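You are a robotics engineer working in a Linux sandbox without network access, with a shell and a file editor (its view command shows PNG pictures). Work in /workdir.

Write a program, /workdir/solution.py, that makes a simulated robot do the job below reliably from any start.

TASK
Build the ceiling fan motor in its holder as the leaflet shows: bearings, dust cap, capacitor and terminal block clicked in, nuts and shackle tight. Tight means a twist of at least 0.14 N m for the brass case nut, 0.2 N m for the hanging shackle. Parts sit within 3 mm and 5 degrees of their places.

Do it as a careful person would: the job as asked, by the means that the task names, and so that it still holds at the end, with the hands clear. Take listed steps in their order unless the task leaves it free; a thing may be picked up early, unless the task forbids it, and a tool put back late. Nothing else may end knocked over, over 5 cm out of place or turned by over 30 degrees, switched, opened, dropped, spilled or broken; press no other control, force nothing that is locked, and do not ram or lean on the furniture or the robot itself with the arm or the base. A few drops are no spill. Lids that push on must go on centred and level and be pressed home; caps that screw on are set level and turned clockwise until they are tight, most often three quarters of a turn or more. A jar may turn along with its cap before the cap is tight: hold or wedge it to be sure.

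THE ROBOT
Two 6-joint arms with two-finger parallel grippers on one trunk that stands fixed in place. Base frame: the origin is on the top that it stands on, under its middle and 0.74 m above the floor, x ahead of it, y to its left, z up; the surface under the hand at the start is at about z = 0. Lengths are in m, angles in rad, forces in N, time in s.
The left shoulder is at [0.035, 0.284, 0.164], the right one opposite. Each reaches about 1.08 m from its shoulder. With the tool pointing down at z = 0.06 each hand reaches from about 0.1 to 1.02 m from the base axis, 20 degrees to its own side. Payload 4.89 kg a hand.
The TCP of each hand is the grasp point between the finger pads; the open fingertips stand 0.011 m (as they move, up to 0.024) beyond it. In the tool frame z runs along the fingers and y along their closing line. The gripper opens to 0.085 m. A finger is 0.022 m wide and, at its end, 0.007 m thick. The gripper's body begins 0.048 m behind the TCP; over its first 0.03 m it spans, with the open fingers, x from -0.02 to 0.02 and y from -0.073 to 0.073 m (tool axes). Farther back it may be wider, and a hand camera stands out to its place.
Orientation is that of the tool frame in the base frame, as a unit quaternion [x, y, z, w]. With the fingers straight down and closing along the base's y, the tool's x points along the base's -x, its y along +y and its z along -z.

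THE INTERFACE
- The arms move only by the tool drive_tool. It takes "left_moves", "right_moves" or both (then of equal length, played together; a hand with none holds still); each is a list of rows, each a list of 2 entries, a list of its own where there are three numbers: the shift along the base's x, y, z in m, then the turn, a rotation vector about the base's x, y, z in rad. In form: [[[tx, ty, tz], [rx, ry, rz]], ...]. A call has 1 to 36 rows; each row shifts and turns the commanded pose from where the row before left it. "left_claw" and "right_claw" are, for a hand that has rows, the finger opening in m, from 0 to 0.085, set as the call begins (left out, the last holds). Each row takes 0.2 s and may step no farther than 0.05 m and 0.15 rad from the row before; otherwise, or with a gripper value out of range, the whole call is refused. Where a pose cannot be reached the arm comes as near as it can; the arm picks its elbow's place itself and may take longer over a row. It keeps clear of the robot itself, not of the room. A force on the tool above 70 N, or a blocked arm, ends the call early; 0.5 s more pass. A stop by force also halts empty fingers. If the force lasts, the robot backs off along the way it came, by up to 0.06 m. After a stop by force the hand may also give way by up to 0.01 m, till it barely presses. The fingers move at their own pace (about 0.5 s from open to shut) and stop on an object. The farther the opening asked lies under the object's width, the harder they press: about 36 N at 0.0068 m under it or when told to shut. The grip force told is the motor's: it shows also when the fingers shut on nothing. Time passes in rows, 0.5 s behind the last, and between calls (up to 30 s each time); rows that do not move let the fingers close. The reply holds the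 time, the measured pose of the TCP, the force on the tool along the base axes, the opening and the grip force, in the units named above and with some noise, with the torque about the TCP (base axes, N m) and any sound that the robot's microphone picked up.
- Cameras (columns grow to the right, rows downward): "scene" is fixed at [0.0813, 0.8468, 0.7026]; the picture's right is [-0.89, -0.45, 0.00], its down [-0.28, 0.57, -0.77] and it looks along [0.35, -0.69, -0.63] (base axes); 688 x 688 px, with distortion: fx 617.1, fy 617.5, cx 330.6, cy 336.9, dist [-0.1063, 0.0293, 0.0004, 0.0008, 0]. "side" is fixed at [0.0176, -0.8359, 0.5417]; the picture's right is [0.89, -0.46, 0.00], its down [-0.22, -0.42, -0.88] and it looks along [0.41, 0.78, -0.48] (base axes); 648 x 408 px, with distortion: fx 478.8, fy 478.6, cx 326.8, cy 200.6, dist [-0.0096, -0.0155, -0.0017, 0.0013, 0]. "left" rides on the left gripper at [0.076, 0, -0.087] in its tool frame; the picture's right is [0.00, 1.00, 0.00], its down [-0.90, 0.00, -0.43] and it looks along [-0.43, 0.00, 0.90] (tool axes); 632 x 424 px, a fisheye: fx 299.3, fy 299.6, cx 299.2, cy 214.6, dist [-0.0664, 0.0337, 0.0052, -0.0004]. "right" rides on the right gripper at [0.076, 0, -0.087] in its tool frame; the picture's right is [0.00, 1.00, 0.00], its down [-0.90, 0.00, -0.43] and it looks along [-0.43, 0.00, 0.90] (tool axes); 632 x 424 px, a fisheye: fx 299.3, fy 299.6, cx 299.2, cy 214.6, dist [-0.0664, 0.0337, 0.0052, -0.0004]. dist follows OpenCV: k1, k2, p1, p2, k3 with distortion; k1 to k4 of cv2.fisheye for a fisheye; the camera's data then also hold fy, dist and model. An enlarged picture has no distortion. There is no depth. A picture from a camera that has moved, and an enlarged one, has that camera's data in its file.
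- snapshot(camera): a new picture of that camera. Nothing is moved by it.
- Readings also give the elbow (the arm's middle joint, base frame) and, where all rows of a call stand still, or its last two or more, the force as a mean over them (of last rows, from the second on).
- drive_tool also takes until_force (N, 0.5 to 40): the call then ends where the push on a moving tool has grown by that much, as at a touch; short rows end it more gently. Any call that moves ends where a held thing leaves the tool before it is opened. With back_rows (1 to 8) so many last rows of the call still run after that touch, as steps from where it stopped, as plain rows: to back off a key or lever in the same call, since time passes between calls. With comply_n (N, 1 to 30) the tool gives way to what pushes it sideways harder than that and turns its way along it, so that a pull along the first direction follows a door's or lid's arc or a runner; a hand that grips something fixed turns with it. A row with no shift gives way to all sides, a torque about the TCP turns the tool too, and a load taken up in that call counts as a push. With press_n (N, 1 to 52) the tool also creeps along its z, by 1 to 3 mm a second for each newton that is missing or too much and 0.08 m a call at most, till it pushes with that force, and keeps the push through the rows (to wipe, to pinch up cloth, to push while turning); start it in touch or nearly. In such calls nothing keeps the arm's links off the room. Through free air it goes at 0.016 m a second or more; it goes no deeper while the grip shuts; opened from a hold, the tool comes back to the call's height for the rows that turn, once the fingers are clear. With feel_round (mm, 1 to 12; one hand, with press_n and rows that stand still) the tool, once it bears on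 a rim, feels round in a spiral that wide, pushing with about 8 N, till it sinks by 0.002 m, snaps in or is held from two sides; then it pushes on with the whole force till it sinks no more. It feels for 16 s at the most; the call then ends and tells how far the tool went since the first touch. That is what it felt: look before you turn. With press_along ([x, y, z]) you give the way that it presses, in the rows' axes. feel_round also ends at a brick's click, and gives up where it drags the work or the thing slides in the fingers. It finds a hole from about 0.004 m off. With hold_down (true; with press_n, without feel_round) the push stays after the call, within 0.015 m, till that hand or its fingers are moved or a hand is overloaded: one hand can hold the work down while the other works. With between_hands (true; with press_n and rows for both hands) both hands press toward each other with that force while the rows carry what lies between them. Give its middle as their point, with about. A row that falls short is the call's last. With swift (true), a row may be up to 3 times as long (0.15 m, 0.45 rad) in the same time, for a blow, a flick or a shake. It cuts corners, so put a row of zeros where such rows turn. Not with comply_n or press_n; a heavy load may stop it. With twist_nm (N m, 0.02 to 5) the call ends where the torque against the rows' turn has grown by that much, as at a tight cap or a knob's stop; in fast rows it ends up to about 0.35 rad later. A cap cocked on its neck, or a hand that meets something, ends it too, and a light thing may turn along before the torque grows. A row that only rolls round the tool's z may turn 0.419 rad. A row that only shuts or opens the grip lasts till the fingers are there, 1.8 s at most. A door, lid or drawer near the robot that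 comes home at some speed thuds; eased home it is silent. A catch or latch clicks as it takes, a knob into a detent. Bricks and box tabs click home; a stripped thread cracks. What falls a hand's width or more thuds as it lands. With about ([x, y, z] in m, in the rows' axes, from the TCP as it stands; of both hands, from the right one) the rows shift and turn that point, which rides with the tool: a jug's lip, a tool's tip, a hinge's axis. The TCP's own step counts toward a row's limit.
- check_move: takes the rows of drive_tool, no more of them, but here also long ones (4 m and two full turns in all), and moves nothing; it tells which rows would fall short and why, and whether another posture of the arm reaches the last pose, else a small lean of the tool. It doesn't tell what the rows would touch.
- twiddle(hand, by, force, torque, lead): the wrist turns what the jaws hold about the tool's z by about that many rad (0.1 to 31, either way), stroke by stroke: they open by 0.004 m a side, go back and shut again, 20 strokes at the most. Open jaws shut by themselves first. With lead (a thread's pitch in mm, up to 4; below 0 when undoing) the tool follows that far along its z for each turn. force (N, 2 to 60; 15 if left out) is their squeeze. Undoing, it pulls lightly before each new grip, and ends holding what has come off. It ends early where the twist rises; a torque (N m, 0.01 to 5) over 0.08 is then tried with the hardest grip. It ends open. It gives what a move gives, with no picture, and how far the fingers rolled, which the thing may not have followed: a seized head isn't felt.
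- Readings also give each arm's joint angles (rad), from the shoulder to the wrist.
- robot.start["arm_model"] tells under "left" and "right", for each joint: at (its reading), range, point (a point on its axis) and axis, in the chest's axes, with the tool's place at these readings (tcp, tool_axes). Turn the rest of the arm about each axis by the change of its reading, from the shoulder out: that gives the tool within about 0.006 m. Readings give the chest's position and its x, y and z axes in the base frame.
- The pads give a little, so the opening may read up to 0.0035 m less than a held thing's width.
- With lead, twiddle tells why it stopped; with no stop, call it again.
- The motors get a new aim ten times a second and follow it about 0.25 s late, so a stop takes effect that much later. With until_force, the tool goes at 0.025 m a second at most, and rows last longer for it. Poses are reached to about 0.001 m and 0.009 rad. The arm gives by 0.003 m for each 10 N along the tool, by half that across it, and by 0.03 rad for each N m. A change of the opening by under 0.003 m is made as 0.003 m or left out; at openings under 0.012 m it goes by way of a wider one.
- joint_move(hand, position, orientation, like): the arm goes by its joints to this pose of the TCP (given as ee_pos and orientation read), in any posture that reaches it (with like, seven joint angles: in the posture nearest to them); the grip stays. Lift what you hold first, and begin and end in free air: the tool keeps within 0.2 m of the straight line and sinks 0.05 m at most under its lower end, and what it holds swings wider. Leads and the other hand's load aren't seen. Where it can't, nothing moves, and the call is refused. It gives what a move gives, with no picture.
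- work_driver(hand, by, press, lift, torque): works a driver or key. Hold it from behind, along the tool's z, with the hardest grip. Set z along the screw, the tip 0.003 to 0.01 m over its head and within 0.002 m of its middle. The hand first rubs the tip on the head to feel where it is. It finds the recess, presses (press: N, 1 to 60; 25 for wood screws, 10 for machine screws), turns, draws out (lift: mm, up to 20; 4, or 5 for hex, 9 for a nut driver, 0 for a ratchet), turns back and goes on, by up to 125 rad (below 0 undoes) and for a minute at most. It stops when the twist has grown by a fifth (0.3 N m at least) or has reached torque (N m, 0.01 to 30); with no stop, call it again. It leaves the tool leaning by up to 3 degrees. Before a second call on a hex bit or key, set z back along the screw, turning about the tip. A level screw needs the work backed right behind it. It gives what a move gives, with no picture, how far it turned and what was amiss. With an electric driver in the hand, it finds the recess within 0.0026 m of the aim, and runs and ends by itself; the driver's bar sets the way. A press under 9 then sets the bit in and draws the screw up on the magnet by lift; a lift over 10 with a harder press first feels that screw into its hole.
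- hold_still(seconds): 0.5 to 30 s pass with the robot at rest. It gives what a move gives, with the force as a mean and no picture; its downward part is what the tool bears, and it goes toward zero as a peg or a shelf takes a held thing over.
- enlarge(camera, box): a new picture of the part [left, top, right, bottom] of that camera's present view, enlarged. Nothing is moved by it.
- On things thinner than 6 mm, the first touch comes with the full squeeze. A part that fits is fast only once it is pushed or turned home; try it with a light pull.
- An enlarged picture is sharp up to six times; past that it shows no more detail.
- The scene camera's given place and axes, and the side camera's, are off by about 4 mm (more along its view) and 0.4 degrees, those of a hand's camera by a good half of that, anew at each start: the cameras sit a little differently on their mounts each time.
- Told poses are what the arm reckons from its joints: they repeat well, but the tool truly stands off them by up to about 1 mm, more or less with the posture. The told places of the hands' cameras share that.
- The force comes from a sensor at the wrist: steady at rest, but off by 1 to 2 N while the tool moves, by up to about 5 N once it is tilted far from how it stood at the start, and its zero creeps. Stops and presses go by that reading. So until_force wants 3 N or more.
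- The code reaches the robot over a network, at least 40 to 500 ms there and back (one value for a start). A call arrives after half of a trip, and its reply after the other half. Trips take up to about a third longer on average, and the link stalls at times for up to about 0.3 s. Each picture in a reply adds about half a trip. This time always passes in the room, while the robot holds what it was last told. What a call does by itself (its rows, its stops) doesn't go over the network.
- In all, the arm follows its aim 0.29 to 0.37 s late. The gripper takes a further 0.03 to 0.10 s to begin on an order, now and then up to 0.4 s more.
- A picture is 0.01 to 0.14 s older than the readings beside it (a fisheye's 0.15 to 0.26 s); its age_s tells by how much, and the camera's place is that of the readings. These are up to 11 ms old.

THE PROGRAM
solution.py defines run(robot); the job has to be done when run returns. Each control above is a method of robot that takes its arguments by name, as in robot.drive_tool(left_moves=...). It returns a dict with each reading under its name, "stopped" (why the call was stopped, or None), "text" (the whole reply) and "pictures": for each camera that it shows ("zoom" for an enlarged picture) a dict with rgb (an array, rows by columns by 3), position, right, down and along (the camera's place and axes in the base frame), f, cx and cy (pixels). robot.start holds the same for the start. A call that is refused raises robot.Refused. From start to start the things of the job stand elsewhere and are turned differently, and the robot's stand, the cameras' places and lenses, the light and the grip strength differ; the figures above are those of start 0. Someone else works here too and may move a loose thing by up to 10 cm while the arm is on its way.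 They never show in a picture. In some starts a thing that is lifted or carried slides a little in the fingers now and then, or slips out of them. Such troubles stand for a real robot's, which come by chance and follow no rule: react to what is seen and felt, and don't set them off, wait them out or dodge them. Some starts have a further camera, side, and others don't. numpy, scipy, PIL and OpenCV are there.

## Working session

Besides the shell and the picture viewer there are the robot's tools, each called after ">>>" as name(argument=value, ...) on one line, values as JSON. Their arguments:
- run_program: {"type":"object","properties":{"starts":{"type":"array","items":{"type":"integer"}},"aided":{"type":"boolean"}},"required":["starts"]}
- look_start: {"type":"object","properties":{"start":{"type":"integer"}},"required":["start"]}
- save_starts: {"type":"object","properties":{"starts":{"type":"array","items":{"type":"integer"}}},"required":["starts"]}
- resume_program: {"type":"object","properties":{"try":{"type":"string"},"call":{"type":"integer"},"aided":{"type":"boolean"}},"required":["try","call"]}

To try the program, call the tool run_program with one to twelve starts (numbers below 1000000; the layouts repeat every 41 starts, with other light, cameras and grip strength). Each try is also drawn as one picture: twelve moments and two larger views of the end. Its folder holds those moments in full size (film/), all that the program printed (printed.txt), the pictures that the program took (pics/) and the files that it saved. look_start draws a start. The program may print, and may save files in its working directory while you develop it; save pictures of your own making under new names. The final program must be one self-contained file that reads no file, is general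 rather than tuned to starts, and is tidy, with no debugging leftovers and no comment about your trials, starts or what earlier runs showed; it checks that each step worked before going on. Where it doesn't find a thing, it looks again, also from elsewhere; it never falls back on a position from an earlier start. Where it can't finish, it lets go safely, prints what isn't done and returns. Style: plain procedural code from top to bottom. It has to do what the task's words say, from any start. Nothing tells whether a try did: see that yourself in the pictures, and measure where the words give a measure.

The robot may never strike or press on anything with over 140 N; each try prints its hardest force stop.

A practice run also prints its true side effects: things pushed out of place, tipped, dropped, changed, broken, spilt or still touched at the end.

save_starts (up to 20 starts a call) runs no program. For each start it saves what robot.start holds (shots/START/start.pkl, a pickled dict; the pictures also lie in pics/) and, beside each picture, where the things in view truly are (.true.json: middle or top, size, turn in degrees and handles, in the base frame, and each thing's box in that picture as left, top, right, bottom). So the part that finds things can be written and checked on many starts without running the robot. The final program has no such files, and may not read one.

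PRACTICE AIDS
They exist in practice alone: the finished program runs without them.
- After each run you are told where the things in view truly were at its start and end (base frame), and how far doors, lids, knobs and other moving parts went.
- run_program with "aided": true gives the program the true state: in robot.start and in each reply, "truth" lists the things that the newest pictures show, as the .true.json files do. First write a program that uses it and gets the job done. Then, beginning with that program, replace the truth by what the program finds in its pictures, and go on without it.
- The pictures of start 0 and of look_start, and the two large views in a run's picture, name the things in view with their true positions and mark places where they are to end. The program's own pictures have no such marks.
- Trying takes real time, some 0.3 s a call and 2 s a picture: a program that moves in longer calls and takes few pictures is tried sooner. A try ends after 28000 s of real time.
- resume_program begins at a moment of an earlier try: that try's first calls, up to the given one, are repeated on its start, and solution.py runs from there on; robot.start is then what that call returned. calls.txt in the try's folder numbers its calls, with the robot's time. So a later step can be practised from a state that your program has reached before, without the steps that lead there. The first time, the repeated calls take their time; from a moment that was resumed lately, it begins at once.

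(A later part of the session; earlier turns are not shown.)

```bash
cd /workdir && cat src/35_find.py
```

```text
# ---------------------------------------------------------------- finding the things on the bench

UPRIGHT, ON_SIDE, ON_FLANK, ON_HEAD = (0, 0, 0), (0, np.pi / 2, 0), (np.pi / 2, 0, 0), (np.pi, 0, 0)

# Of each kind: the paint that gives it away, that paint's spread and height in mm, and the ways it can lie.
# A way comes with the turn in degrees after which it looks the same, and a handicap if it shows little detail.
KINDS = {'case': ('iron', 45, 35, [(UPRIGHT, 0, 0)]),
         'cover': ('copper', 45, 15, [(UPRIGHT, 0, 0)]),
         'canopy': ('copper', 20, 45, [(UPRIGHT, 0, 0)]),
         'stator': ('coil', 25, 33, [(UPRIGHT, 0, 0)]),
         'rotor ring': ('yellow', 50, 20, [(UPRIGHT, 0, 0)]),
         'carrier plate': ('navy', 20, 5, [(UPRIGHT, 360, 0)]),
         'tray': (None, 40, 20, [(UPRIGHT, 360, 0)]),
         'stand': (None, 45, 18, [(UPRIGHT, 0, 0.4)]),
         'blue bearing': ('blue', 12, 11, [(UPRIGHT, 0, 0)]),
         'red bearing': ('red', 11, 10, [(UPRIGHT, 0, 0)]),
         'dust cap': ('steel', 15, 12, [(UPRIGHT, 0, 0), (ON_HEAD, 0, 0.1)]),
         'washer': ('steel', 5, 12, [(UPRIGHT, 0, 0)]),
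         'capacitor': ('white', 10, 18, [(ON_SIDE, 360, 0), (UPRIGHT, 0, 0), (ON_HEAD, 0, 0.15)]),
         'shackle': ('grey', 12, 18, [(ON_SIDE, 360, 0), (UPRIGHT, 180, 0), (ON_FLANK, 360, 0.05)]),
         'terminal block': ('white', 8, 14, [(UPRIGHT, 180, 0), (ON_SIDE, 360, 0.2), (ON_FLANK, 360, 0.25),
                                             (ON_HEAD, 180, 0.25)]),
         'sleeve': ('black', 7, 15, [(UPRIGHT, 0, 0), (ON_SIDE, 180, 0)]),
         'nut': ('brass', 7, 14, [(ON_SIDE, 360, 0), (UPRIGHT, 0, 0.08), (ON_HEAD, 0, 0.05)]),
         'spacer': ('brass', 7, 12, [(UPRIGHT, 0, 0), (ON_SIDE, 180, 0)])}

FLAT_TOPPED = ('tray', 'holder', 'stand', 'dust cap', 'red bearing', 'blue bearing')

# The work place as it stands round the holder: the bench from its edge to the tape, the leaflet and the wall.
BENCH_SIDES = (-0.53, 0.44)
LEAFLET_FOOT, LEAFLET_TOP, LEAFLET_HALF = 0.165, (0.329, 0.265), 0.215
WALL = 0.36


def form_of(thing):
    return W['shapes'][thing['kind']]


def middle_of(thing):
    return moved(thing['T'], form_of(thing)['middle'])


def cloud_of(thing):
    return moved(thing['T'], form_of(thing)['cloud'])


def resting(kind, R, spot):
    """The pose in which a part with these axes has its middle over the spot and its lowest point at its height."""
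    form = W['shapes'][kind]
    middle = R @ form['middle']
    return frame(np.asarray(spot) - [middle[0], middle[1], (form['cloud'] @ R[2]).min() * (R[2, 2] < 0.99)], R)


def rest_axes(way, period, step=15):
    return [rot([0, 0, np.radians(yaw)]) @ rot(way) for yaw in range(0, period or 1, step)]


def supports(spot, things):
    """The heights at which something at about this spot could rest: on the bench or on one of the things."""
    tops = np.vstack([cloud_of(thing) for thing in things if thing['kind'] in FLAT_TOPPED] + [np.ones((1, 3))])
    tops = tops[norm(tops[:, :2] - spot[:2]) < 0.02]
    heights = set()
    for offset in ((0, 0), (0.009, 0), (-0.009, 0), (0, 0.009), (0, -0.009)):
        heights.add(round(tops[norm(tops[:, :2] - spot[:2] - offset) < 0.004, 2].max(initial=0.), 3))
    return sorted(heights)


def furniture():
    """Corner points of the robot's feet and trunk and, once the holder is known, of the leaflet."""
    ring = np.array([level(a) for a in np.arange(12) * np.pi / 6])
    solids = [np.vstack([ring * r + (x, y, 0), ring * r + (x, y, 0.2)])
              for x, y, r in ((0.06, -0.42, 0.078), (0.06, 0.42, 0.078), (0.01, 0, 0.06))]
    if 'case' in W:
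        solids.append(W['case']['T'][:3, 3] + [(x, y, z) for x, z in ((LEAFLET_FOOT, 0), LEAFLET_TOP, (WALL, 0))
                                               for y in (-LEAFLET_HALF, LEAFLET_HALF)])
    return solids


def cover_up(mask, pic, points, shrink):
    """Clears from the mask what the points' hull hides."""
    ahead = (points - pic['eye']) @ pic['axes'][2] > 0.02
    if ahead.sum() > 2:
        cv2.fillConvexPoly(mask, cv2.convexHull((project(pic, points[ahead]) / shrink).astype(np.int32)), 0)


def open_view(pic, things, small):
    """At a quarter of the picture's size: where it shows something other than furniture, the hand or a large thing."""
    mask = np.ones((len(pic['rgb']) // 4,) * 2, np.uint8)
    if small:
        wide = int(0.035 * pic['f'] / pic['eye'][2] / 4) * 2 + 1
        foreign = (layer(pic, 4, 'wood')[64:-64, 64:-64, 0] < 0.5).astype(np.uint8)
        mask -= cv2.morphologyEx(foreign, cv2.MORPH_OPEN, cv2.getStructuringElement(cv2.MORPH_ELLIPSE, (wide, wide)))
    for solid in furniture() + [faces.reshape(-1, 3) for faces in pic['screens']]:
        cover_up(mask, pic, solid, 4)
    for thing in things:
        if form_of(thing)['size'] > 0.04 and thing['kind'] not in ('tray', 'holder'):
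            solid = np.ones_like(mask)
            for face in (project(pic, moved(thing['T'], form_of(thing)['faces'])) / 4).astype(np.int32):
                cv2.fillConvexPoly(solid, face, 0)
            mask *= cv2.erode(solid, np.ones((3, 3)))
    return mask


def within_reach(kind, spot):
    if kind == 'case':
        return 0.2 < spot[0] < 0.55 and abs(spot[1]) < 0.25
    x, y, _ = spot - W['case']['T'][:3, 3]
    return spot[0] > 0.03 and x < (LEAFLET_FOOT if abs(y) < LEAFLET_HALF - 0.01 else WALL) and BENCH_SIDES[0] < y < BENCH_SIDES[1] + 0.015


def likely_spots(kind, pics, masks):
    """Places where the kind's paint gathers, the most likely first."""
    paint, spread, height, _ = KINDS[kind]
    peaks = []
    for pic, mask in zip(pics, masks):
        sigma = spread * MM * pic['f'] / pic['eye'][2] / 4
        share = layer(pic, 4, paint)[64:-64, 64:-64, 0] * mask
        cue = cv2.GaussianBlur(share, (0, 0), sigma, borderType=cv2.BORDER_CONSTANT)
        if spread < 10:
            cue -= 1.5 * cv2.GaussianBlur(share, (0, 0), 3 * sigma)
        for v, u in np.argwhere((cue == maximum_filter(cue, int(2 * sigma) + 3)) & (cue > 0.03)):
            peaks.append((cue[v, u], on_level(pic, np.array([u, v]) * 4 + 1.5, height * MM)))
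    spots = []
    for _, spot in sorted(peaks, key=lambda peak: -peak[0]):
        if within_reach(kind, spot) and all(norm(spot - other) > max(0.012, spread * MM) for other in spots):
            spots.append(spot)
    return spots


def best_view(pics, masks, spot, radius):
    """The picture that shows the spot and its surroundings most fully and directly."""
    points = spot + radius * np.array([(0, 0, 0), (1, 0, 0), (-1, 0, 0), (0, 1, 0), (0, -1, 0)])
    costs = []
    for pic, mask in zip(pics, masks):
        u, v = (project(pic, points[in_view(pic, points)]) / 4).astype(int).T
        costs.append(norm((pic['eye'] - spot)[:2]) - 0.03 * mask[v, u].sum() - 0.2 * len(u))
    return pics[int(np.argmin(costs))]


def overlap(a, b):
    """The share of the smaller thing's outline, seen from above, that it shares with the other at the same height."""
    small, large = sorted((a, b), key=lambda thing: form_of(thing)['size'])
    points, cloud = cloud_of(small), cloud_of(large)
    if norm(middle_of(a) - middle_of(b)) > form_of(a)['size'] + form_of(b)['size'] + 0.01:
        return 0.
    if a['kind'] == b['kind'] and norm((middle_of(a) - middle_of(b))[:2]) < 0.015:
        return 1.
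    hull = cv2.convexHull((cloud[:, :2] / MM).astype(np.float32))
    inside = np.array([cv2.pointPolygonTest(hull, tuple(p / MM), True) > -2 for p in thinned(points[:, :2], 60)])
    return inside.mean() * (points[:, 2].min() < min(cloud[:, 2].max(), form_of(large)['height']) - 0.004)


def spots_to_try(kind, pics, masks, things):
    if kind == 'stand':
        return [spot for x in np.arange(0.15, 0.7, 0.13) for y in np.arange(-0.55, 0.5, 0.13)
                for spot in [np.array([x, y, 0.018])] if within_reach(kind, spot)]
    if kind == 'tray':
        return [middle_of(thing) for thing in things if thing['kind'] == 'washer'][:2]
    spots = likely_spots(kind, pics, masks)
    if kind == 'washer':
        spots[:0] = [moved(thing['T'], np.array([4, y, 22]) * MM) for thing in things if thing['kind'] == 'tray'
                     for y in (-WASHER_PITCH, 0, WASHER_PITCH)]
    spots.sort(key=lambda spot: spot[1] > (W['case']['T'][1, 3] + BENCH_SIDES[1] if 'case' in W else 1) - 0.012 or any(
        norm((spot - middle_of(thing))[:2]) < 0.6 * form_of(thing)['size'] < 0.02 for thing in things))
    return spots[:14 if W['shapes'][kind]['size'] < 0.04 else 4]


def guesses(kind, pics, things):
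    """Poses that things of this kind may have in pictures taken from above, each with its score."""
    form, (_, spread, height, ways) = W['shapes'][kind], KINDS[kind]
    small = form['size'] < 0.04
    masks = [open_view(pic, things, small) for pic in pics]
    found = []
    for spot in spots_to_try(kind, pics, masks, things):
        pic = best_view(pics, masks, spot, 0.8 * form['size'])
        if not in_view(pic, spot):
            continue
        tries = []
        for z in supports(spot, things)[-(kind == 'washer'):] if small else [0.]:
            under = on_level(pic, project(pic, spot), z + height * MM) * [1, 1, 0] + z * UP
            for way, period, handicap in ways:
                poses = [resting(kind, R, under) for R in rest_axes(way, period, 15 if small else 6)]
                best = search(form, poses, [pic], (3 + 1.5 * spread) * MM, max(0.9, spread / 25) * MM)
                tries += [(score - handicap, T, handicap) for score, T in best[:2 if small else 4]]
        for _, T, handicap in sorted(tries, key=lambda item: -item[0])[:5]:
            T = fit(form, T, [pic], (2, 2, 0.3, 0.5, 0.5, 6), reaches=(1.2, 0.8, 0.6) if small else (4, 3, 2, 1.2, 0.8))
            found.append(dict(kind=kind, T=T, score=match(form, T, [pic], 0.6 * MM) - handicap))
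    return found


def find(wanted, pics, things):
    """The best matches for the wanted kinds that have room beside each other and the given things."""
    wanted, chosen = list(wanted), []
    for thing in sorted((guess for kind in set(wanted) for guess in guesses(kind, pics, things)), key=lambda t: -t['score']):
        others = [other for other in chosen + things if 'tray' not in (thing['kind'], other['kind'])
                  and other['kind'] != 'holder']
        if thing['kind'] in wanted and thing['score'] > 0.25 and all(overlap(thing, other) < 0.5 for other in others):
            wanted.remove(thing['kind'])
            chosen.append(thing)
    return chosen
```

```bash
cd /workdir && cat src/40_move.py
```

```text
# ---------------------------------------------------------------- keeping clear of things

NEUTRAL = np.array([0.25, -0.05, 1.62, 1.57, 1.571, 0.25])
PARKS = [np.array([q1, -0.2, 1.7, 1.5, 1.571, 0.]) for q1 in (-0.5, -1.5, 0.)]
TRUNK = np.array([(0, 0, z, 0.052) for z in np.arange(0, 0.2, 0.03)] + [(-0.02, 0, z, 0.04) for z in np.arange(0.2, 0.7, 0.05)])
CORNERS = np.array([(i, j, k) for i in (0, 1) for j in (0, 1) for k in (0, 1)])


def box_corners(boxes):
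    return boxes[:, CORNERS, [0, 1, 2]]


def surroundings():
    """Points on the leaflet and over the neighbour's things."""
    slope = [(LEAFLET_FOOT + s * (LEAFLET_TOP[0] - LEAFLET_FOOT), s * LEAFLET_TOP[1]) for s in np.linspace(0, 1, 32)]
    points = [(x, y, z) for x, z in slope for y in np.linspace(-LEAFLET_HALF, LEAFLET_HALF, 44)]
    points += [(x, y, z) for x0, z in slope[::2] for x in np.arange(x0, WALL, 0.02) for y in (-LEAFLET_HALF, LEAFLET_HALF)]
    points += [(x, BENCH_SIDES[1] + y, z) for x in np.arange(-0.12, WALL, 0.015)
               for y, z in ((0.02, 0.015), (0.035, 0.03), (0.055, 0.04), (0.08, 0.05), (0.11, 0.06), (0.15, 0.06))]
    return np.array(points) + W['case']['T'][:3, 3]


def arm_balls(hand, q):
    T, balls = arm_at(hand, q)
    fist = [(0, 0, -0.13, 0.06), (0.075, 0, -0.1, 0.04), (0, 0.035, -0.06, 0.05), (0, -0.035, -0.06, 0.05), (0, 0, -0.01, 0.06)]
    return np.vstack([balls, np.c_[moved(T, np.array(fist)[:, :3]), np.array(fist)[:, 3]]])


def scene(hand, without=(), park=None):
    """What the hand has to keep clear of, with the other arm where it is or at a parking place."""
    other = OTHER[hand]
    clouds = [cloud_of(thing) for thing in W['things'] if not any(thing is gone for gone in (*without, *W['held'].values()))]
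    points = np.vstack(clouds + [W['surroundings']])
    return dict(points=np.ascontiguousarray(points.T, np.float32), tree=cKDTree(points, balanced_tree=False),
                balls=np.vstack([arm_balls(other, joints_of(other) if park is None else PARKS[park]), TRUNK]))


def hand_gap(T, boxes, points, most):
    """The room, up to most, between the hand and the points (3 rows). All but the pads need 2 mm more."""
    back = inverse(T).astype(np.float32)
    local = back[:3, :3] @ points + back[:3, 3:]
    x, y, z = local
    near = (abs(y) < boxes[:, 1, 1].max() + most) & (z < 0.025 + most) & (z > -0.16 - most)
    near &= (abs(x) < 0.021 + most) | ((z < most - 0.079) & (abs(x - 0.0215) < 0.08 + most))
    gaps = box_gaps(boxes, local[:, near].T).min(1, initial=most + 0.002)
    return min(gaps[:2].min(), gaps[2:].min() - 0.002)


def arm_room(hand, T, boxes, around, q=None):
    """The room that the arm has to spare at this pose against itself, the other arm and the wall; None if it has none."""
    q = joints_for(hand, T) if q is None else q
    if q is None:
        return None
    balls = arm_at(hand, q)[1]
    others = around['balls']
    fist = (box_gaps(boxes, moved(inverse(T), others[:, :3])) - others[:, 3]).min()
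    reach = max((balls[:, 0] + balls[:, 3]).max(), moved(T, box_corners(boxes))[..., 0].max())
    room = min(own_gap(T, balls, boxes) - 0.022, min(fist, ball_gap(balls[4:], others)) - 0.025, W['wall'] - reach - 0.01,
               (balls[20:, 2] - balls[20:, 3]).min() - 0.015,
               (around['tree'].query(balls[20:, :3], distance_upper_bound=0.1)[0] - balls[20:, 3]).min() - 0.01)
    return room if room >= 0 else None


def room_at(T, boxes, around, load=None, most=0.025):
    """The room, up to most, between the things and the hand with its load (points in the tool's frame)."""
    heights = moved(T, box_corners(boxes))[..., 2].min(1)
    room = min(hand_gap(T, boxes, around['points'], most), heights[2:].min() + 0.003, heights[:2].min() + 0.01)
    if load is not None:
        points = moved(T, load)
        room = min(room, around['tree'].query(points, distance_upper_bound=most)[0].min(), points[:, 2].min())
    return room


# ---------------------------------------------------------------- moving

def call(name, **arguments):
    reply = getattr(W['robot'], name)(**arguments)
    if 'left_ee_pos' in reply:
        W['reading'], W['pictured'] = reply, {}
    return reply


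def tool(hand):
    """The tool's pose: from its camera's place if a picture has just been taken, which is the steadier, else as read."""
    reading = W['reading']
    read = frame(reading[hand + '_ee_pos'] + np.mean(W['misread'][hand], 0),
                 Rotation.from_quat(reading[hand + '_orientation']).as_matrix())
    return shifted(W['pictured'].get(hand, read), W['offset'][hand])


def joints_of(hand):
    q = np.array(W['reading'][hand + '_joint angles'])
    return np.delete(q, 2)


def opening(hand):
    return W['reading'][hand + '_width']


def force_on(hand):
    return np.array(W['reading'][hand + '_ft_force'])


def apart(A, B):
    """The distance and the angle between two poses."""
    return norm(B[:3, 3] - A[:3, 3]), norm(rotvec(B[:3, :3] @ A[:3, :3].T))


def straight(A, B, step=0.03):
    turn = rotvec(B[:3, :3] @ A[:3, :3].T)
    count = int(max(norm(B[:3, 3] - A[:3, 3]) / step, norm(turn) / min(0.12, 12 * step))) + 1
    return [shifted(turned(A, s * turn), s * (B[:3, 3] - A[:3, 3])) for s in np.arange(1, count + 1) / count]


def rows_for(poses):
    return [[(B[:3, 3] - A[:3, 3]).tolist(), rotvec(B[:3, :3] @ A[:3, :3].T).tolist()] for A, B in zip(poses, poses[1:])]


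def drive(hand, poses, claw=None, wait=0, **options):
    """Drives the tool through the poses and then waits some rows. Tells why it stopped short, if it did."""
    rows = rows_for([W['aim'][hand]] + list(poses)) + [STILL] * wait
    if claw is not None:
        options[hand + '_claw'] = float(np.clip(claw, 0, 0.085))
    for first in range(0, len(rows), 36):
        stopped = call('drive_tool', **{hand + '_moves': rows[first:first + 36]}, **options)['stopped']
        if stopped:
            break
    if len(poses):
        W['aim'][hand] = poses[-1]
    off, askew = apart(W['aim'][hand], tool(hand))
    if stopped or 'press_n' in options or (off > 0.004 or askew > 0.04):
        W['aim'][hand] = tool(hand)
    return stopped


def glide(hand, T, step=0.02, **options):
    return drive(hand, straight(W['aim'][hand], T, step), **options)


def settle(hand, T, step=0.01):
    """Corrects the tool's pose in free air if it is read clearly off."""
    if apart(tool(hand), T)[0] > 0.0008:
        W['aim'][hand] = tool(hand)
        glide(hand, T, step, wait=1)


def by_joints(hand, stops):
    """Poses through the stops with all joints turning evenly; None if out of reach."""
    poses = []
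    for A, B in zip(stops, stops[1:]):
        a, b = joints_for(hand, A), joints_for(hand, B)
        if a is None or b is None:
            return None
        count = int(max(np.abs(b - a).max() / 0.1, *(np.array(apart(A, B)) / (0.03, 0.1)))) + 1
        corners = [A] + [arm_at(hand, a + (b - a) * s)[0] for s in np.arange(1, count) / count] + [B]
        poses += [T for C, D in zip(corners, corners[1:]) for T in straight(C, D, 0.042)]
    return poses


def load_of(hand):
    thing = W['held'].get(hand)
    return thing and moved(thing['grip'], thinned(form_of(thing)['cloud'], 200))


def route(hand, A, B, boxes, around, load=None):
    """A clear way from A to B, over the top of things where need be, or None."""
    def clear(poses, least):
        fine = [T for C, D in zip(poses, poses[1:]) for T in straight(C, D, 0.022)]
        return all(arm_room(hand, T, boxes, around) is not None and room_at(T, boxes, around, load) >= least
                   for T in fine[-2::-1])

    def raised(T, z):
        return shifted(T, max(0., z - T[2, 3]) * UP)

    ends = [room_at(T, boxes, around, load) - 0.002 for T in (A, B)]
    roll = joints_of(hand)[5]
    middles = [arm_at(hand, np.r_[q1, NEUTRAL[1:5], turn])[0] for turn in (roll, 0) for q1 in (NEUTRAL[0], -0.3, 0.8)]
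    for middle in [None] + middles:
        for height in (0, 0.1, 0.16, 0.22, 0.28, 0.34):
            stops = [raised(A, height)] + [middle] * (middle is not None) + [raised(B, height)]
            across = by_joints(hand, stops)
            if across is None:
                continue
            least = min(0.018, *ends) if apart(A, B)[0] < 0.12 and height == 0 else 0.018
            if clear(stops[:1] + across, least) and clear([A, stops[0]], min(0.01, ends[0])) and clear([B, stops[-1]], min(0.01, ends[1])):
                return straight(A, stops[0]) * int(height > A[2, 3]) + across + straight(stops[-1], B) * int(height > B[2, 3])
    return None


def travel(hand, T, claw=None, wait=1):
    """Takes the hand, with what it holds, through free air to the pose."""
    widths = [opening(hand)] + [claw] * (claw is not None)
    poses = route(hand, W['aim'][hand], T, hand_boxes(max(widths), min(widths)), scene(hand), load_of(hand))
    if poses is None:
        raise Trouble(f'no clear way for the {hand} hand')
    W['parked'][hand] = None
    stopped = drive(hand, poses, claw, wait)
    if stopped or apart(tool(hand), T)[0] > 0.004:
        raise Trouble(f'the {hand} hand stopped on its way: {stopped}')


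def make_way(hand, park):
    """Parks the other arm, so that this one can work."""
    other = OTHER[hand]
    if W['parked'][other] != park:
        if W['parked'][hand] is None and not W['held'].get(hand):
            travel(hand, arm_at(hand, PARKS[0])[0], wait=0)
            W['parked'][hand] = 0
        travel(other, arm_at(other, PARKS[park])[0], wait=0)
        W['parked'][other] = park


# ---------------------------------------------------------------- the hands' cameras

def camera_frame(picture):
    return frame(picture['position'], Rotation.from_matrix(np.c_[picture['right'], picture['down'], picture['along']]).as_matrix())


def note_camera(hand, picture):
    """Learns from a picture's data where the tool stands, and how far off its readings are."""
    W['pictured'][hand] = camera_frame(picture) @ inverse(frame(CAMERA_AT, CAMERA_AXES))
    W['misread'][hand].append(W['pictured'][hand][:3, 3] - W['reading'][hand + '_ee_pos'])
    aim, T = W['aim'].get(hand, tool(hand)), tool(hand)
    W['aim'][hand] = shifted(turned(aim, 0.4 * rotvec(T[:3, :3] @ aim[:3, :3].T)), 0.4 * (T - aim)[:3, 3])


def place_camera(pic):
    """Sets where the picture was taken from, with the camera's mount as it is known now."""
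    T = shifted(pic['told'] @ W['mount'][pic['hand']], W['offset'][pic['hand']])
    pic.update(eye=T[:3, 3], axes=T[:3, :3].T)


def hand_faces(hand):
    boxes = hand_boxes(opening(hand))[:9]
    faces = [brick(*(box.T.ravel() / MM), 'any')[0] for box in boxes]
    quads = [np.stack([g, np.roll(g, -1, 1), np.roll(g, (-1, -1), (0, 1)), np.roll(g, -1, 0)], 2)[:3] for g in faces]
    return moved(tool(hand), np.reshape(quads, (-1, 4, 3)))


def photo(hand, point, size):
    """An enlarged picture of what lies within size of the point."""
    lens = W['lens'][hand]
    v = moved(inverse(tool(hand) @ frame(CAMERA_AT, CAMERA_AXES) @ W['mount'][hand]), np.asarray(point))
    angle = np.arctan2(norm(v[:2]), v[2])
    uv = unit(v[:2]) * lens['f'] * angle * np.polyval([*lens['dist'][::-1], 1], angle ** 2) + (lens['cx'], lens['cy'])
    half = int(np.clip(lens['f'] * np.arctan2(size, norm(v)), 50, 170))
    u, v = np.clip(uv.round(), half, np.array(lens['rgb'].shape[1::-1]) - half).astype(int).tolist()
    picture = call('enlarge', camera=hand, box=[u - half, v - half, u + half, v + half])['pictures']['zoom']
    note_camera(hand, picture)
    pic = dict(rgb=np.ascontiguousarray(picture['rgb']), told=camera_frame(picture), f=float(picture['f']), hand=hand,
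               centre=np.array([picture['cx'], picture['cy']], float), screens=[hand_faces(hand)], layers={})
    place_camera(pic)
    return pic


def view_pose(R, point, distance, slant):
    """The pose with axes R from which the camera sees the point at that angle from the fingers' direction."""
    return frame(point - R @ (CAMERA_AT + distance * np.array([-np.sin(slant), 0, np.cos(slant)])), R)


def measure_mount(hand, pics):
    """Finds how the camera sits on its mount, from pictures of the case."""
    form, case = W['shapes']['case'], W['case']['T']
    prior = np.diag(np.array([8 * MM, 8 * MM, 0.2 * MM, 0.001, 0.001, 0.02] + [3 * MM] * 3 + [0.006] * 3) ** -2.)
    drift = np.zeros(12)
    for reach in (None, None, 1.5, 1., 0.7, 0.5, 0.35, 0.25, 0.25):
        rows, middle = [], moved(case, form['middle'])
        for pic in pics:
            if reach is None:
                shift = search(form, [case], [pic], 0.015)[0][1][:3, 3] - case[:3, 3]
                way = unit(np.cross(middle - pic['eye'], pic['axes'][:2]))
                points, offset, weight = np.array([middle] * 2), way @ shift, np.full(2, 0.02)
            else:
                points, way, offset, weight = edge_offsets(form, case, pic, reach * MM)
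            rows.append(np.c_[way, np.cross(points - middle, way), -way @ pic['axes'].T,
                              -np.cross(points - pic['eye'], way) @ pic['axes'].T, offset, weight])
        rows = np.vstack(rows)
        step = robust_step(rows[:, :12], rows[:, 12], rows[:, 13], (reach or 8) * MM, prior, drift)
        drift += step
        case = shifted(turned(case, step[3:6], middle), step[:3])
        W['mount'][hand] = W['mount'][hand] @ frame(step[6:9], rot(step[9:]))
        for pic in pics:
            place_camera(pic)
    return case
```

```bash
cd /workdir && cat src/50_look.py
```

```text
# ---------------------------------------------------------------- looking round

SEARCH_ORDER = [['cover'], ['canopy'], ['stator'], ['rotor ring'], ['carrier plate'],
                ['blue bearing', 'red bearing', 'dust cap'], ['washer'],
                ['capacitor', 'shackle', 'terminal block', 'sleeve', 'spacer', 'nut']]
KEYED = ('cover', 'carrier plate', 'terminal block', 'shackle')
PIECE_OF = {'shaft': 'stator', 'stud': 'case'}
REVERSIBLE = ('red bearing', 'blue bearing', 'spacer', 'sleeve', 'washer')


def begin(robot):
    W.clear()
    W.update(robot=robot, reading=robot.start, shapes=build_shapes(), things=[], held={}, bench={}, aim={}, lens={},
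             pictured={}, misread={}, mount={}, offset={}, parked={}, last_seen=np.zeros(3),
             surroundings=np.array([[2., 0, 0]]), wall=1.)
    for hand in HANDS:
        W['misread'][hand], W['mount'][hand], W['offset'][hand], W['parked'][hand] = [], np.eye(4), np.zeros(3), None
        W['lens'][hand] = (robot.start if hand in robot.start['pictures'] else call('snapshot', camera=hand))['pictures'][hand]
        note_camera(hand, W['lens'][hand])


def measure_bench(hand, pics):
    tone = np.vstack([tones(pic['rgb'][::4, ::4]).reshape(-1, 3) for pic in pics])
    W['bench'][hand] = np.median(tone[(tone[:, 1] > 0.1) & (tone[:, 2] > 0.1)], 0)
    for pic in pics:
        pic['layers'].clear()


def from_above(hand, x, y):
    """A wide picture of the bench round this place."""
    lean, back = (0.35, 0.) if x < 0.33 else (0., 0.07)
    travel(hand, view_pose(downward(np.pi, lean), np.array([x - back, y, 0.41]), 0, 0), claw=0.085)
    return photo(hand, (x, y, 0), 0.2)


def find_holder():
    """Finds the case in its holder, and measures on it the cameras' mounts and how the two arms' readings differ."""
    cases = {}
    for hand in HANDS:
        make_way(hand, 0)
        for x, y in ((0.36, -0.03), (0.42, 0.1), (0.42, -0.15)):
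            pic = from_above(hand, x, y)
            measure_bench(hand, [pic])
            W.pop('case', None)
            found = [thing for thing in find(['case'], [pic], []) if thing['score'] > 0.45]
            if found:
                break
        else:
            raise Trouble('the case is nowhere to be seen')
        W['case'] = found[0]
        W['surroundings'], W['wall'] = surroundings(), W['case']['T'][0, 3] + WALL
        middle, pics = W['case']['T'][:3, 3] + 0.03 * UP, []
        for height, yaws in ((0.21, (0, -1.6, 1.6)), (0.1, (2.2, 0, -2.2))):
            for yaw in yaws:
                travel(hand, frame(middle + height * UP, downward(np.pi + yaw)))
                pics.append(photo(hand, middle, 0.092))
        cases[hand] = measure_mount(hand, pics)
    middle = np.mean([T[:3, 3] for T in cases.values()], 0) * [1, 1, 0]
    for hand in HANDS:
        W['offset'][hand] = middle - cases[hand][:3, 3]
        W['aim'][hand] = shifted(W['aim'][hand], W['offset'][hand])
    W['case']['T'] = frame(middle, rot(np.mean([heading(T[:3, 0]) for T in cases.values()]) * UP))
    W['things'] = [W['case'], dict(kind='holder', T=W['case']['T'])]


def survey_places(shift=0.):
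    """Each hand's places for pictures from above that together show the whole bench."""
    x, y, _ = W['case']['T'][:3, 3]
    return [(hand, ahead + shift, y + columns[i] + shift * MIRROR[hand][1])
            for hand, columns in (('left', (0.05, 0.3)), ('right', (-0.17, -0.4)))
            for ahead, i in ((0.22, 0), (x + 0.15, 0), (x + 0.2, 1), (0.27, 1))]


def survey_pictures():
    pics = []
    for hand in HANDS[::-1]:
        make_way(hand, 1)
        taken = [from_above(*place) for place in survey_places() if place[0] == hand]
        measure_bench(hand, taken)
        pics += taken
    return pics


def add_found(wanted, pics):
    """Looks for the wanted kinds in the pictures and notes them as loose parts."""
    for group in SEARCH_ORDER:
        if group == ['washer'] and not any(thing['kind'] == 'tray' for thing in W['things']):
            washers = find(['washer'] * 2, pics, W['things'])
            W['things'] += find(['tray'], pics, W['things'] + washers) + find(['stand'], pics, W['things'])
        W['things'] += [dict(thing, loose=True) for thing in find([kind for kind in wanted if kind in group], pics, W['things'])]


def forget(thing):
    W['things'] = [other for other in W['things'] if other is not thing]


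def screened(pic, thing):
    """The picture, with the other things that hide some of this one noted as its screens."""
    points, screens = thinned(cloud_of(thing), 60), pic['screens'][:1]
    for other in W['things']:
        near = norm(middle_of(other) - middle_of(thing)) < form_of(other)['size'] + form_of(thing)['size'] + 0.06
        if near and other is not thing and other['kind'] != PIECE_OF.get(thing['kind']):
            faces = moved(other['T'], form_of(other)['faces'])
            if hidden(pic['eye'], points + 0.001 * UP, faces).mean() > 0.03:
                screens = screens + [faces]
    return dict(pic, screens=screens)


def unobstructed(eye, thing):
    """The share of the thing that no other thing hides from there."""
    points, share = thinned(cloud_of(thing), 30) + 0.002 * UP, 1.
    line = np.linspace(middle_of(thing), eye, 12)
    for other in W['things']:
        if other is not thing and norm(line - middle_of(other)).min() < form_of(other)['size'] + form_of(thing)['size']:
            share -= hidden(moved(inverse(other['T']), eye), moved(inverse(other['T']), points), form_of(other)['faces']).mean()
    return share


def hand_costs(point):
    """How far it goes against the grain to use each hand at this point."""
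    return {hand: 3 * max(0., point[1] * MIRROR[hand][1] + 0.03) + 0.15 * (W['parked'][hand] is not None) for hand in HANDS}


def close_ups(thing, size, hand=None):
    """Two pictures of the thing from near by, from directions that differ."""
    point, boxes = middle_of(thing), hand_boxes(0.085)
    distance = 0.185 + 0.8 * size
    options = []
    for side, cost in hand_costs(point).items():
        for park in range(len(PARKS)) if hand in (None, side) else ():
            for yaw in np.arange(12) * np.pi / 6:
                for lean in (0, 0.3, 0.55, 0.8):
                    away = abs(rotvec(downward(yaw) @ tool(side)[:3, :3].T)[2])
                    options.append((cost + 0.3 * (W['parked'][OTHER[side]] != park) + 0.1 * away + lean, side, park, yaw, lean))
    best, arounds = None, {}
    for cost, side, park, yaw, lean in sorted(options):
        if best and cost > best[0]:
            break
        poses = [view_pose(downward(yaw, lean), point, distance, slant) for slant in (lean * 0.6 - 0.08, lean * 0.3 + 0.5)]
        around = arounds.setdefault((side, park), None) or scene(side, park=park)
        arounds[side, park] = around
        if all(arm_room(side, T, boxes, around) is not None and room_at(T, boxes, around) > 0.02 for T in poses):
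            cost += 2 * sum(1 - unobstructed(moved(T, CAMERA_AT), thing) for T in poses)
            best = min(best or (np.inf,), (cost, side, park, poses), key=lambda item: item[0])
    if best is None:
        raise Trouble(f"no view of the {thing['kind']}")
    _, side, park, poses = best
    make_way(side, park)
    pics = []
    for T in poses:
        travel(side, T, claw=0.085)
        pics.append(photo(side, point, size))
    return pics


def leaning_axes(kind):
    """All ways a part may lie or lean, some 15 degrees apart."""
    tips = [np.zeros(3)] + [level(a * 2 * np.pi / n) * angle for angle, n in ((0.27, 6), (0.55, 12), (0.8, 12)) for a in range(n)]
    kept, round_part = [], kind not in ('shackle', 'terminal block')
    for tip in tips if round_part else tips[:7]:
        for way, period, _ in KINDS[kind][3][:None if round_part else 1]:
            for R in rest_axes(way, period):
                R = rot(tip) @ R
                nearest = max((abs(R[:, 2] @ K[:, 2]) if kind in REVERSIBLE else R[:, 2] @ K[:, 2] for K in kept), default=0)
                if not round_part or nearest < 0.975:
                    kept.append(R)
    return kept


def best_pose(kind, axes, middle, pics, reach, tries):
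    """The best match in the pictures of a part with one of these axes, round the middle: (score, pose)."""
    form = W['shapes'][kind]
    poses = [frame(middle - R @ form['middle'], R) for R in axes]
    best = (-1, None)
    for _, T in search(form, poses, pics, reach, 0.8 * MM, np.arange(-14, 15, 2) * MM)[:tries]:
        T = search(form, [T], pics, 2 * MM, 0.5 * MM, np.arange(-3, 4) * MM)[0][1]
        T = fit(form, T, pics, (2, 2, 2, 6, 6, 6), reaches=(1.5, 1, 0.7, 0.5, 0.35, 0.25))
        best = max(best, (match(form, T, pics), T), key=lambda item: item[0])
    return best


def lay_flat(thing, pics):
    """Puts a part that was measured as lying nearly flat on something exactly so."""
    form, T = form_of(thing), thing['T']
    ups = [rot(way)[2] * sign for way, _, _ in KINDS[thing['kind']][3] for sign in (1, -1)]
    if thing['kind'] not in KEYED and len(ups) > 2:
        ups.append(unit(T[2, :3] * (1, 1, 0)))
    up = max(ups, key=lambda up: up @ T[2, :3])
    if up @ T[2, :3] > np.cos(0.07):
        T = turned(T, swing(T[:3, :3] @ up, UP), middle_of(thing))
        low = (form['cloud'] @ up).min() + T[2, 3]
        others = [other for other in W['things'] if other is not thing]
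        drop = min((z - low for z in supports(middle_of(thing), others)), key=abs)
        T = shifted(T, drop * UP * (abs(drop) < 0.0025))
        thing['T'] = fit(form, T, pics, (1, 1, 0.02, 0.02, 0.02, 2), reaches=(0.7, 0.5, 0.35, 0.25))


def turned_to_marks(marks, T, pics, span):
    """The pose turned about its own axis, by up to span degrees, to where the pictures show its holes or studs."""
    form = W['shapes'][marks]
    poses = [T @ frame(R=rot(angle * UP)) for angle in np.radians(np.arange(-span, span + 0.1, 0.5))]
    T = max(poses, key=lambda T: sum(match_map(form, T, pic, shrink_for(pic, T, 0.7 * MM), 0)[0, 0] for pic in pics))
    return fit(form, T, pics, (0.01, 0.01, 0.01, 0.01, 0.01, 1), T[:3, :3], reaches=(0.7, 0.5, 0.35))


def inspect(thing):
    """Measures a loose part's pose, and its kind, from near by. Tells whether it was there."""
    kind, middle, small = thing['kind'], middle_of(thing), form_of(thing)['size'] < 0.04
    pics = close_ups(thing, form_of(thing)['size'] + 0.016)
    pics = [screened(pic, thing) if small else pic for pic in pics]
    axes = [rot([0, 0, yaw]) @ thing['T'][:3, :3] for yaw in (0, -0.15, 0.15)]
    score, T = best_pose(kind, axes, middle, pics, 0.01, 2)
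    if score < 0.72 and small:
        for other in ('nut', 'spacer') if kind in ('nut', 'spacer') else (kind,):
            rival = best_pose(other, leaning_axes(other), middle, pics, 0.012, 6)
            if rival[0] > score + 0.02:
                (score, T), kind = rival, other
    if score < 0.42:
        return False
    if kind != thing['kind']:
        doubles = [other for other in W['things'] if other.get('loose') and other['kind'] == kind and not other.get('sure')]
        if doubles:
            min(doubles, key=lambda other: other['score'])['kind'] = thing['kind']
    thing.update(kind=kind, T=T, score=score, sure=True)
    lay_flat(thing, pics)
    if kind == 'cover':
        thing['T'] = turned_to_marks('holes', thing['T'], pics, 60)
    return True


def confirmed(thing, kind):
    """Inspects a part, and forgets it if it is not there. Tells whether it is there and of this kind."""
    W['last_seen'] = middle_of(thing)
    if not inspect(thing):
        forget(thing)
        return False
    return thing['kind'] == kind


def locate(kind):
    """A loose part of this kind, measured from near by. If none is where it was, the bench is searched again."""
    for _ in range(4):
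        known = [thing for thing in W['things'] if thing['kind'] == kind and thing.get('loose')]
        if known:
            thing = max(known, key=lambda thing: thing['score'] + (thing['T'][2, 2] > 0.95) + thing.get('chosen', 0))
            if confirmed(thing, kind):
                return thing
    phantoms, near = [], W['last_seen']
    for shift in (0, 0.06):
        pics = []
        for hand, x, y in sorted(survey_places(shift), key=lambda place: norm(near[:2] - place[1:])):
            make_way(hand, 1)
            pics.append(from_above(hand, x, y))
            last = len(pics) == 8
            for _ in range(3 if last else 1):
                for thing in find([kind], pics if last else pics[-1:], W['things'] + phantoms):
                    log('found again', kind, round(thing['score'], 2), mm(middle_of(thing)))
                    if last or thing['score'] > 0.5:
                        phantoms.append(dict(thing))
                        W['things'].append(thing)
                        thing['loose'] = True
                        if confirmed(thing, kind):
                            return thing
    raise Lost(f'the {kind} cannot be found')
```

```bash
cd /workdir && cat src/60_grip.py src/70_handle.py
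```

```text
# ---------------------------------------------------------------- choosing a grip

# Of each part, in mm: half its width at the grip, the stretch of its height that the pads may touch and how low they
# may reach as it is fitted. Then in degrees the least, the best and the greatest lean of the hand for fitting it.
GRIPS = {'red bearing': (16, 0, 10, 5, (-30, 10, 50)),
         'rotor ring': (6.2, 3, 17, 9, (-30, 0, 30)),
         'stator': (4.9, 116, 148, 100, (-50, 0, 50)),
         'spacer': (10.7, 0, 14, 3, (-60, 40, 60)),
         'cover': (22, 25, 36.5, 26.5, (30, 40, 60)),
         'washer': (8, 0, 2, -4.5, (-20, 0, 30)),
         'nut': (9.9, 16, 28, 14, (0, 0, 0)),
         'blue bearing': (17.5, 0, 11, 5, (20, 40, 60)),
         'dust cap': (25, 0, 11, 1.5, (20, 40, 60)),
         'carrier plate': (9.4, 11, 27.8, 11.5, (0, 30, 60)),
         'terminal block': (15, 0, 11.5, 6, (-40, 0, 40)),
         'capacitor': (12.6, 18, 38, 18, (-50, 0, 50)),
         'sleeve': (9.4, 8, 27, 8, (0, 30, 60)),
         'canopy': (14.8, 56, 68, 57.5, (0, 30, 50)),
         'shackle': (16.2, 32, 53, 28, (0, 0, 0))}
FINGER_ROOM = 0.004
STEEPEST = np.radians(62)


def stations(kind, T):
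    """Where the part can be gripped: a frame whose y is the closing line, the width, and the length along z to touch."""
    half, low, high = np.array(GRIPS[kind][:3]) * MM
    middle, found = (low + high) / 2 * UP, []
    for yaw in range(0, 360, 90 if kind in ('terminal block', 'shackle') else 15):
        R = rot(np.radians(yaw) * UP)
        width = {'terminal block': 0.0154, 'shackle': 0.0266}.get(kind, 2 * half) if yaw % 180 else 2 * half
        for out in (0.0537, -0.0537) if kind == 'rotor ring' else (0,):
            found.append((frame(middle + out * R[:, 1], R), width, high - low))
    if abs(T[2, 2]) < 0.5 and kind in ('nut', 'spacer', 'sleeve', 'capacitor', 'shackle'):
        length, up = W['shapes'][kind]['height'], unit(T[2, :3] * [1, 1, 0])
        found += [(frame(length / 2 * UP, np.c_[cross(way, up), way, up]), length, 0.01) for way in (UP, -UP)]
    return found


def seat_pads(S, width, length, lean, floors, aside):
    """The tool's pose on the part that gives the pads the longest touch at a station, and that length.

    floors: planes (normal, height) in the part's frame that the pads stay above."""
    R, tip = S[:3, :3] @ downward(0, lean), finger_reach(width)
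    x, z = (grid.ravel() * MM for grid in np.meshgrid(np.arange(-12, 12.1), np.arange(-15, 40, 0.5)))
    corners = box_corners(hand_boxes(width + 2 * FINGER_ROOM, width)[:2]).reshape(-1, 3)
    along = np.linspace(-0.5, 0.5, 25) * length
    touch = length * np.mean((abs(x[:, None] + along * np.sin(lean)) < 0.0095)
                             & (abs(z[:, None] - along * np.cos(lean) - tip + 0.019) < 0.0165), 1)
    for normal, height in floors:
        n = normal @ R
        touch *= (corners @ n).min() - x * n[0] - z * n[2] + normal @ S[:3, 3] > height - 1e-5
    i = np.argmax(touch - 0.2 * abs(x - aside) + 0.1 * z * (touch > 0))
    return frame(S[:3, 3] - R @ (x[i], 0, z[i]), R), touch[i]


def grips_on(thing, fitting):
    """All grips on the part as it lies, each with a cost. With fitting, only those with which it can be fitted."""
    kind, form, grips = thing['kind'], form_of(thing), []
    floor, (least, best, most) = GRIPS[kind][3] * MM, GRIPS[kind][4]
    ground = cloud_of(thing)[:, 2].min() + (floor if kind == 'washer' else 0.0015)
    flipped = turned(thing['T'], thing['T'][:3, 0] * np.pi, middle_of(thing))
    for T in (thing['T'], flipped) if kind in REVERSIBLE else (thing['T'],):
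        seats = {}
        for S, width, length in stations(kind, T):
            slope = abs(T[2, :3] @ S[:3, 1])
            for lean in range(least, most + 1, 10) if fitting else range(-170, 181, 10):
                steep = np.pi - tilt_of(T[:3, :3] @ S[:3, :3] @ downward(0, np.radians(lean)))
                if steep > STEEPEST or slope > 0.6 or (S[2, 2] < 0.9 and fitting):
                    continue
                for rise in (0,) if kind == 'washer' else (0, 0.005):
                    floors = [(T[2, :3], ground + rise - T[2, 3]), (UP, floor) if fitting else (UP, 0.0015 - (abs(lean) > 62))]
                    key = (lean, rise, width, *np.round(T[2, :3] @ S[:3, :3], 2))
                    if key not in seats:
                        G, touch = seat_pads(S, width, length, np.radians(lean), floors, -0.004 * (kind == 'washer'))
                        seats[key] = inverse(S) @ G, touch
                    G, touch = seats[key]
                    if touch > min(0.002, 0.4 * length):
                        cost = 0.3 * steep ** 2 + 2 * slope + 20 * rise + 0.004 / (touch + 0.002) + 0.01 * abs(lean - best) * fitting
                        grips.append(dict(cost=cost, T=T, S=S, G=S @ G, width=width, lean=lean))
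    return grips


def boxes_for(grip):
    return hand_boxes(grip['width'] + 2 * FINGER_ROOM, grip['width'])


def hover_height(thing, T, width):
    """How far the hand has to rise from its grip for the fingertips to be well above the part."""
    tips = moved(T, box_corners(hand_boxes(width)[:2]))[..., 2].min()
    return max(cloud_of(thing)[:, 2].max() - tips + 0.012, 0.03)


def crowding(room):
    """The cost of having so little room."""
    return np.inf if room < 0.0007 else 0.0015 / room


def hand_cost(T, boxes, around):
    """The cost, for its lack of room, of the hand's coming straight down to this pose."""
    cost = 0
    for z in (0, 0.012, 0.03):
        if cost < np.inf:
            cost = max(cost, crowding(room_at(shifted(T, z * UP), boxes, around, most=0.01)))
    return cost


def arm_fits(hand, T, boxes, around, rise):
    return all(arm_room(hand, shifted(T, z * UP), boxes, around) is not None for z in (0, rise))


def best_goal(hand, grip, goals, around):
    """Of the (cost, pose) goals for the part the one that suits this grip best: (cost, pose of the tool)."""
    boxes, options, best = boxes_for(grip), [], (np.inf, None)
    for cost, goal in goals:
        T = goal @ grip['G']
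        q = joints_for(hand, T)
        if q is not None:
            options.append((cost + 0.1 * abs(q[5]) + 0.1 * abs(q[4] - np.pi / 2), T))
    for cost, T in sorted(options, key=lambda option: option[0]):
        if cost + crowding(0.008) < best[0]:
            cost += hand_cost(T, boxes, around)
            if cost < best[0] and arm_fits(hand, T, boxes, around, 0.09):
                best = (cost, T)
    return best


def plan_grip(thing, goals_for, fitting):
    """The best hand and grip to take the part from where it lies to one of its goals; None if there is none."""
    arounds = {(hand, park): scene(hand, [thing], park) for hand in HANDS for park in range(len(PARKS))}
    own, costs = np.float32(thinned(form_of(thing)['cloud'], 1500).T), hand_costs(middle_of(thing))
    options = [(grip['cost'] + costs[hand] + 0.3 * (W['parked'][OTHER[hand]] != park), hand, park, grip)
               for grip in grips_on(thing, fitting) for hand, park in arounds]
    ends, best = {}, dict(cost=np.inf)
    for cost, hand, park, grip in sorted(options, key=lambda option: option[0]):
        G, T, boxes, around = grip['G'], grip['T'] @ grip['G'], boxes_for(grip), arounds[hand, park]
        key = (hand, park, *np.round(np.r_[inverse(G)[:3, 3] * 10, G[2, :3], G[0, :3] * (thing['kind'] in KEYED)], 3))
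        if cost + grip.get('crowding', 0.15) + ends.get(key, (0.3,))[0] >= best['cost']:
            continue
        if 'crowding' not in grip:
            nearly_shut = hand_boxes(grip['width'] + 2 * FINGER_ROOM, grip['width'] + 0.003)
            grip['crowding'] = hand_cost(T, boxes, around) if hand_gap(G, nearly_shut, own, 0.002) > 0.0005 else np.inf
        cost += grip['crowding']
        if cost < best['cost'] and arm_fits(hand, T, boxes, around, hover_height(thing, T, grip['width'])):
            if key not in ends:
                ends[key] = best_goal(hand, grip, goals_for(hand, grip), around)
            if cost + ends[key][0] < best['cost']:
                best = dict(grip, hand=hand, park=park, goal=ends[key][1] @ inverse(G), cost=cost + ends[key][0])
    return best if 'hand' in best else None


def free_spots(thing):
    """For each hand the places on the bench with the most room for setting the part down."""
    tree, spots = cKDTree(scene('right', [thing])['points'][:2].T), {}
    grid = np.array([(x, y, 0) for x in np.arange(0.2, 0.63, 0.015) for y in np.arange(-0.5, 0.45, 0.015)])
    grid = grid[[within_reach('part', spot + (0.06, 0, 0)) and within_reach('part', spot - (0, 0.05, 0)) for spot in grid]]
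    room = tree.query(grid[:, :2])[0] - form_of(thing)['size']
    for hand in HANDS:
        reach = norm((grid * MIRROR[hand] - SHOULDER)[:, :2])
        cost = (0.015 / np.clip(room, 1e-4, 0.06) + 5 * np.maximum(0, abs(reach - 0.48) - 0.12) + 0.5 * norm(grid - middle_of(thing))
                + 3 * np.maximum(0, (grid * MIRROR[hand])[:, 1] - 0.1))
        spots[hand] = []
        for i in np.argsort(cost):
            if len(spots[hand]) < 3 and room[i] > 0.012 and all(norm(grid[i] - spot) > 0.06 for _, spot in spots[hand]):
                spots[hand].append((cost[i], grid[i]))
    return spots


def plan_move(thing):
    """A plan to set the part down at a free place: upright, or else on its side so that it can be stood up next."""
    kind, spots, boxes = thing['kind'], free_spots(thing), hand_boxes(0.04)
    places = {}
    for hand in HANDS:
        around = scene(hand, [thing], 0)
        places[hand] = [(cost, spot, R) for cost, spot in spots[hand] for R in rest_axes(UPRIGHT, 360, 30)]
        for cost, spot, R in list(places[hand]) if len(KINDS[kind][3]) > 1 else ():
            T = frame(spot + 0.03 * UP, R @ downward(np.pi, 0.6))
            if hand_cost(T, boxes, around) < 0.2 and arm_fits(hand, T, boxes, around, 0.05):
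                places[hand] += [(cost + 3, spot, R @ rot(ON_SIDE) @ rot(turn * UP)) for turn in (0, np.pi)]

    def goals_for(hand, grip):
        S = grip['S'][:3, :3]
        roll = rot(-heading(S[:, 0] if S[2, 2] > 0.9 else S[:, 2]) * UP)
        return [(cost, resting(kind, R @ roll, spot)) for cost, spot, R in places[hand]
                if (R @ roll @ grip['G'][:3, :3])[2, 2] < -np.cos(STEEPEST) and abs(R[2] @ roll @ S[:, 1]) < 0.1]

    return plan_grip(thing, goals_for, False)


# ---------------------------------------------------------------- picking up and setting down

def lower(hand, T, force=5, step=0.002):
    """Lowers the tool to the pose, or till it meets something. Tells how far above the pose it has ended."""
    glide(hand, T, step, until_force=force)
    return tool(hand)[2, 3] - T[2, 3]


def rise(hand, height, **options):
    return glide(hand, shifted(W['aim'][hand], height * UP), 0.012, **options)


def set_fingers(hand, width):
    drive(hand, [], claw=width, wait=4)


def holding(hand):
    """Makes sure that the part is still between the fingers."""
    if abs(opening(hand) - W['held'][hand]['width']) > 0.0025:
        raise Missing(f"the {W['held'][hand]['kind']} has left the fingers")


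def pick_up(thing, plan):
    hand, form, wide = plan['hand'], form_of(thing), plan['width'] + 2 * FINGER_ROOM
    thing['T'] = plan['T']
    height = hover_height(thing, thing['T'] @ plan['G'], plan['width'])
    make_way(hand, plan['park'])
    travel(hand, shifted(thing['T'] @ plan['G'], height * UP), claw=wide, wait=2)
    pics = [screened(photo(hand, middle_of(thing), form['size'] + 0.01), thing)]
    score, found = search(form, [thing['T']], pics, 0.008, 0.5 * MM)[0]
    T = fit(form, thing['T'], pics, (1, 1, 0.2, 0.3, 0.3, 2), reaches=(1, 0.7, 0.5, 0.35))
    log('hover', thing['kind'], pics[0]['name'], round(score, 2), round(match(form, T, pics), 2), 'search', mm(found[:3, 3] - thing['T'][:3, 3]), 'fit', mm(T[:3, 3] - thing['T'][:3, 3]), deg(rotvec(T[:3, :3] @ thing['T'][:3, :3].T)))
    if score < 0.3 or apart(found, thing['T'])[0] > 0.003:
        raise Missing(f"the {thing['kind']} has been moved")
    thing['T'], grasp = T, T @ plan['G']
    heights = [height, *np.arange(height - 0.002, 0.01, -0.004), 0.008, 0.006, 0.004, 0.002, 0]
    if drive(hand, [shifted(grasp, z * UP) for z in heights], until_force=6) and apart(tool(hand), grasp)[0] > 0.002:
        rise(hand, height)
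        raise Missing(f"the fingers met something at the {thing['kind']}")
    settle(hand, grasp)
    off = moved(inverse(tool(hand)), grasp[:3, 3])
    for width in (0.0175, 0.0135) if thing['kind'] == 'washer' else (0,):
        set_fingers(hand, width)
    log('gripped', mm(off), 'width', mm(opening(hand)), mm(plan['width']), W['reading'][hand + '_grasp_force'], force_on(hand))
    if not -0.007 < opening(hand) - plan['width'] < 0.003:
        set_fingers(hand, wide)
        rise(hand, height)
        raise Missing(f"the fingers missed the {thing['kind']}")
    thing.update(grip=shifted(inverse(plan['G']), 0.5 * off * (1, 0, 1)), width=opening(hand), wide=wide)
    W['held'][hand] = thing
    rise(hand, 0.045, wait=1)
    holding(hand)


def look_in_hand(hand):
    """Measures how the part sits in the fingers, also where it has slid or turned in them."""
    thing = W['held'][hand]
    holding(hand)
    form, T, closing = form_of(thing), tool(hand) @ thing['grip'], tool(hand)[:3, 1]
    middle = moved(T, form['middle'])
    pics = [photo(hand, middle, form['size'] + 0.012)]
    ray = unit(middle - pics[0]['eye'])
    axes = np.c_[unit(cross(closing, ray)), closing, unit(ray - closing * (ray @ closing))]
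    large, reaches = form['size'] > 0.04, (1.5, 1, 0.7, 0.5, 0.35, 0.25)
    F = fit(form, T, pics, (1, 2, 0.3 if large else 0.03, 0.3, 0.5 if large else 0.1, 0.3), axes, reaches)
    poses = [shifted(turned(T, angle * closing, tool(hand)[:3, 3]), -drop * UP)
             for angle in np.radians(np.arange(-30, 31, 3)) for drop in (-0.003, 0, 0.003, 0.006, 0.01)]
    slid = max((fit(form, S, pics, (2, 2, 1 if large else 0.2, 1, 3, 1), axes, reaches)
                for _, S in search(form, poses, pics, 0.003, 0.5 * MM)[:3]), key=lambda S: match(form, S, pics))
    for name, S in (('in hand', F), ('  slid', slid)):
        log(name, pics[0]['name'], round(match(form, T, pics), 2), round(match(form, S, pics), 2), mm((moved(S, form['middle']) - middle) @ tool(hand)[:3, :3]), deg(rotvec(S[:3, :3] @ T[:3, :3].T) @ tool(hand)[:3, :3]))
    if match(form, slid, pics) > match(form, F, pics) + 0.08:
        F = slid
    if thing['kind'] == 'cover':
        F = turned_to_marks('holes', F, pics, 5)
    thing['grip'] = inverse(tool(hand)) @ F


def carrying(hand, T):
    """The pose of the tool that puts the part it holds at this pose."""
    return T @ inverse(W['held'][hand]['grip'])


def let_go(hand):
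    """Opens the fingers and notes where the part is."""
    thing = W['held'].pop(hand)
    thing['T'] = tool(hand) @ thing['grip']
    set_fingers(hand, thing['wide'])
    return thing


def set_down(hand, T):
    travel(hand, carrying(hand, shifted(T, 0.03 * UP)))
    look_in_hand(hand)
    lower(hand, carrying(hand, shifted(T, 0.005 * UP)), 5, 0.003)
    short = lower(hand, carrying(hand, shifted(T, -0.004 * UP)), 3.5, 0.001)
    log('set down', mm(short - 0.004))
    thing = let_go(hand)
    thing.update(T=T, sure=False)
    rise(hand, hover_height(thing, tool(hand), thing['wide']))
```

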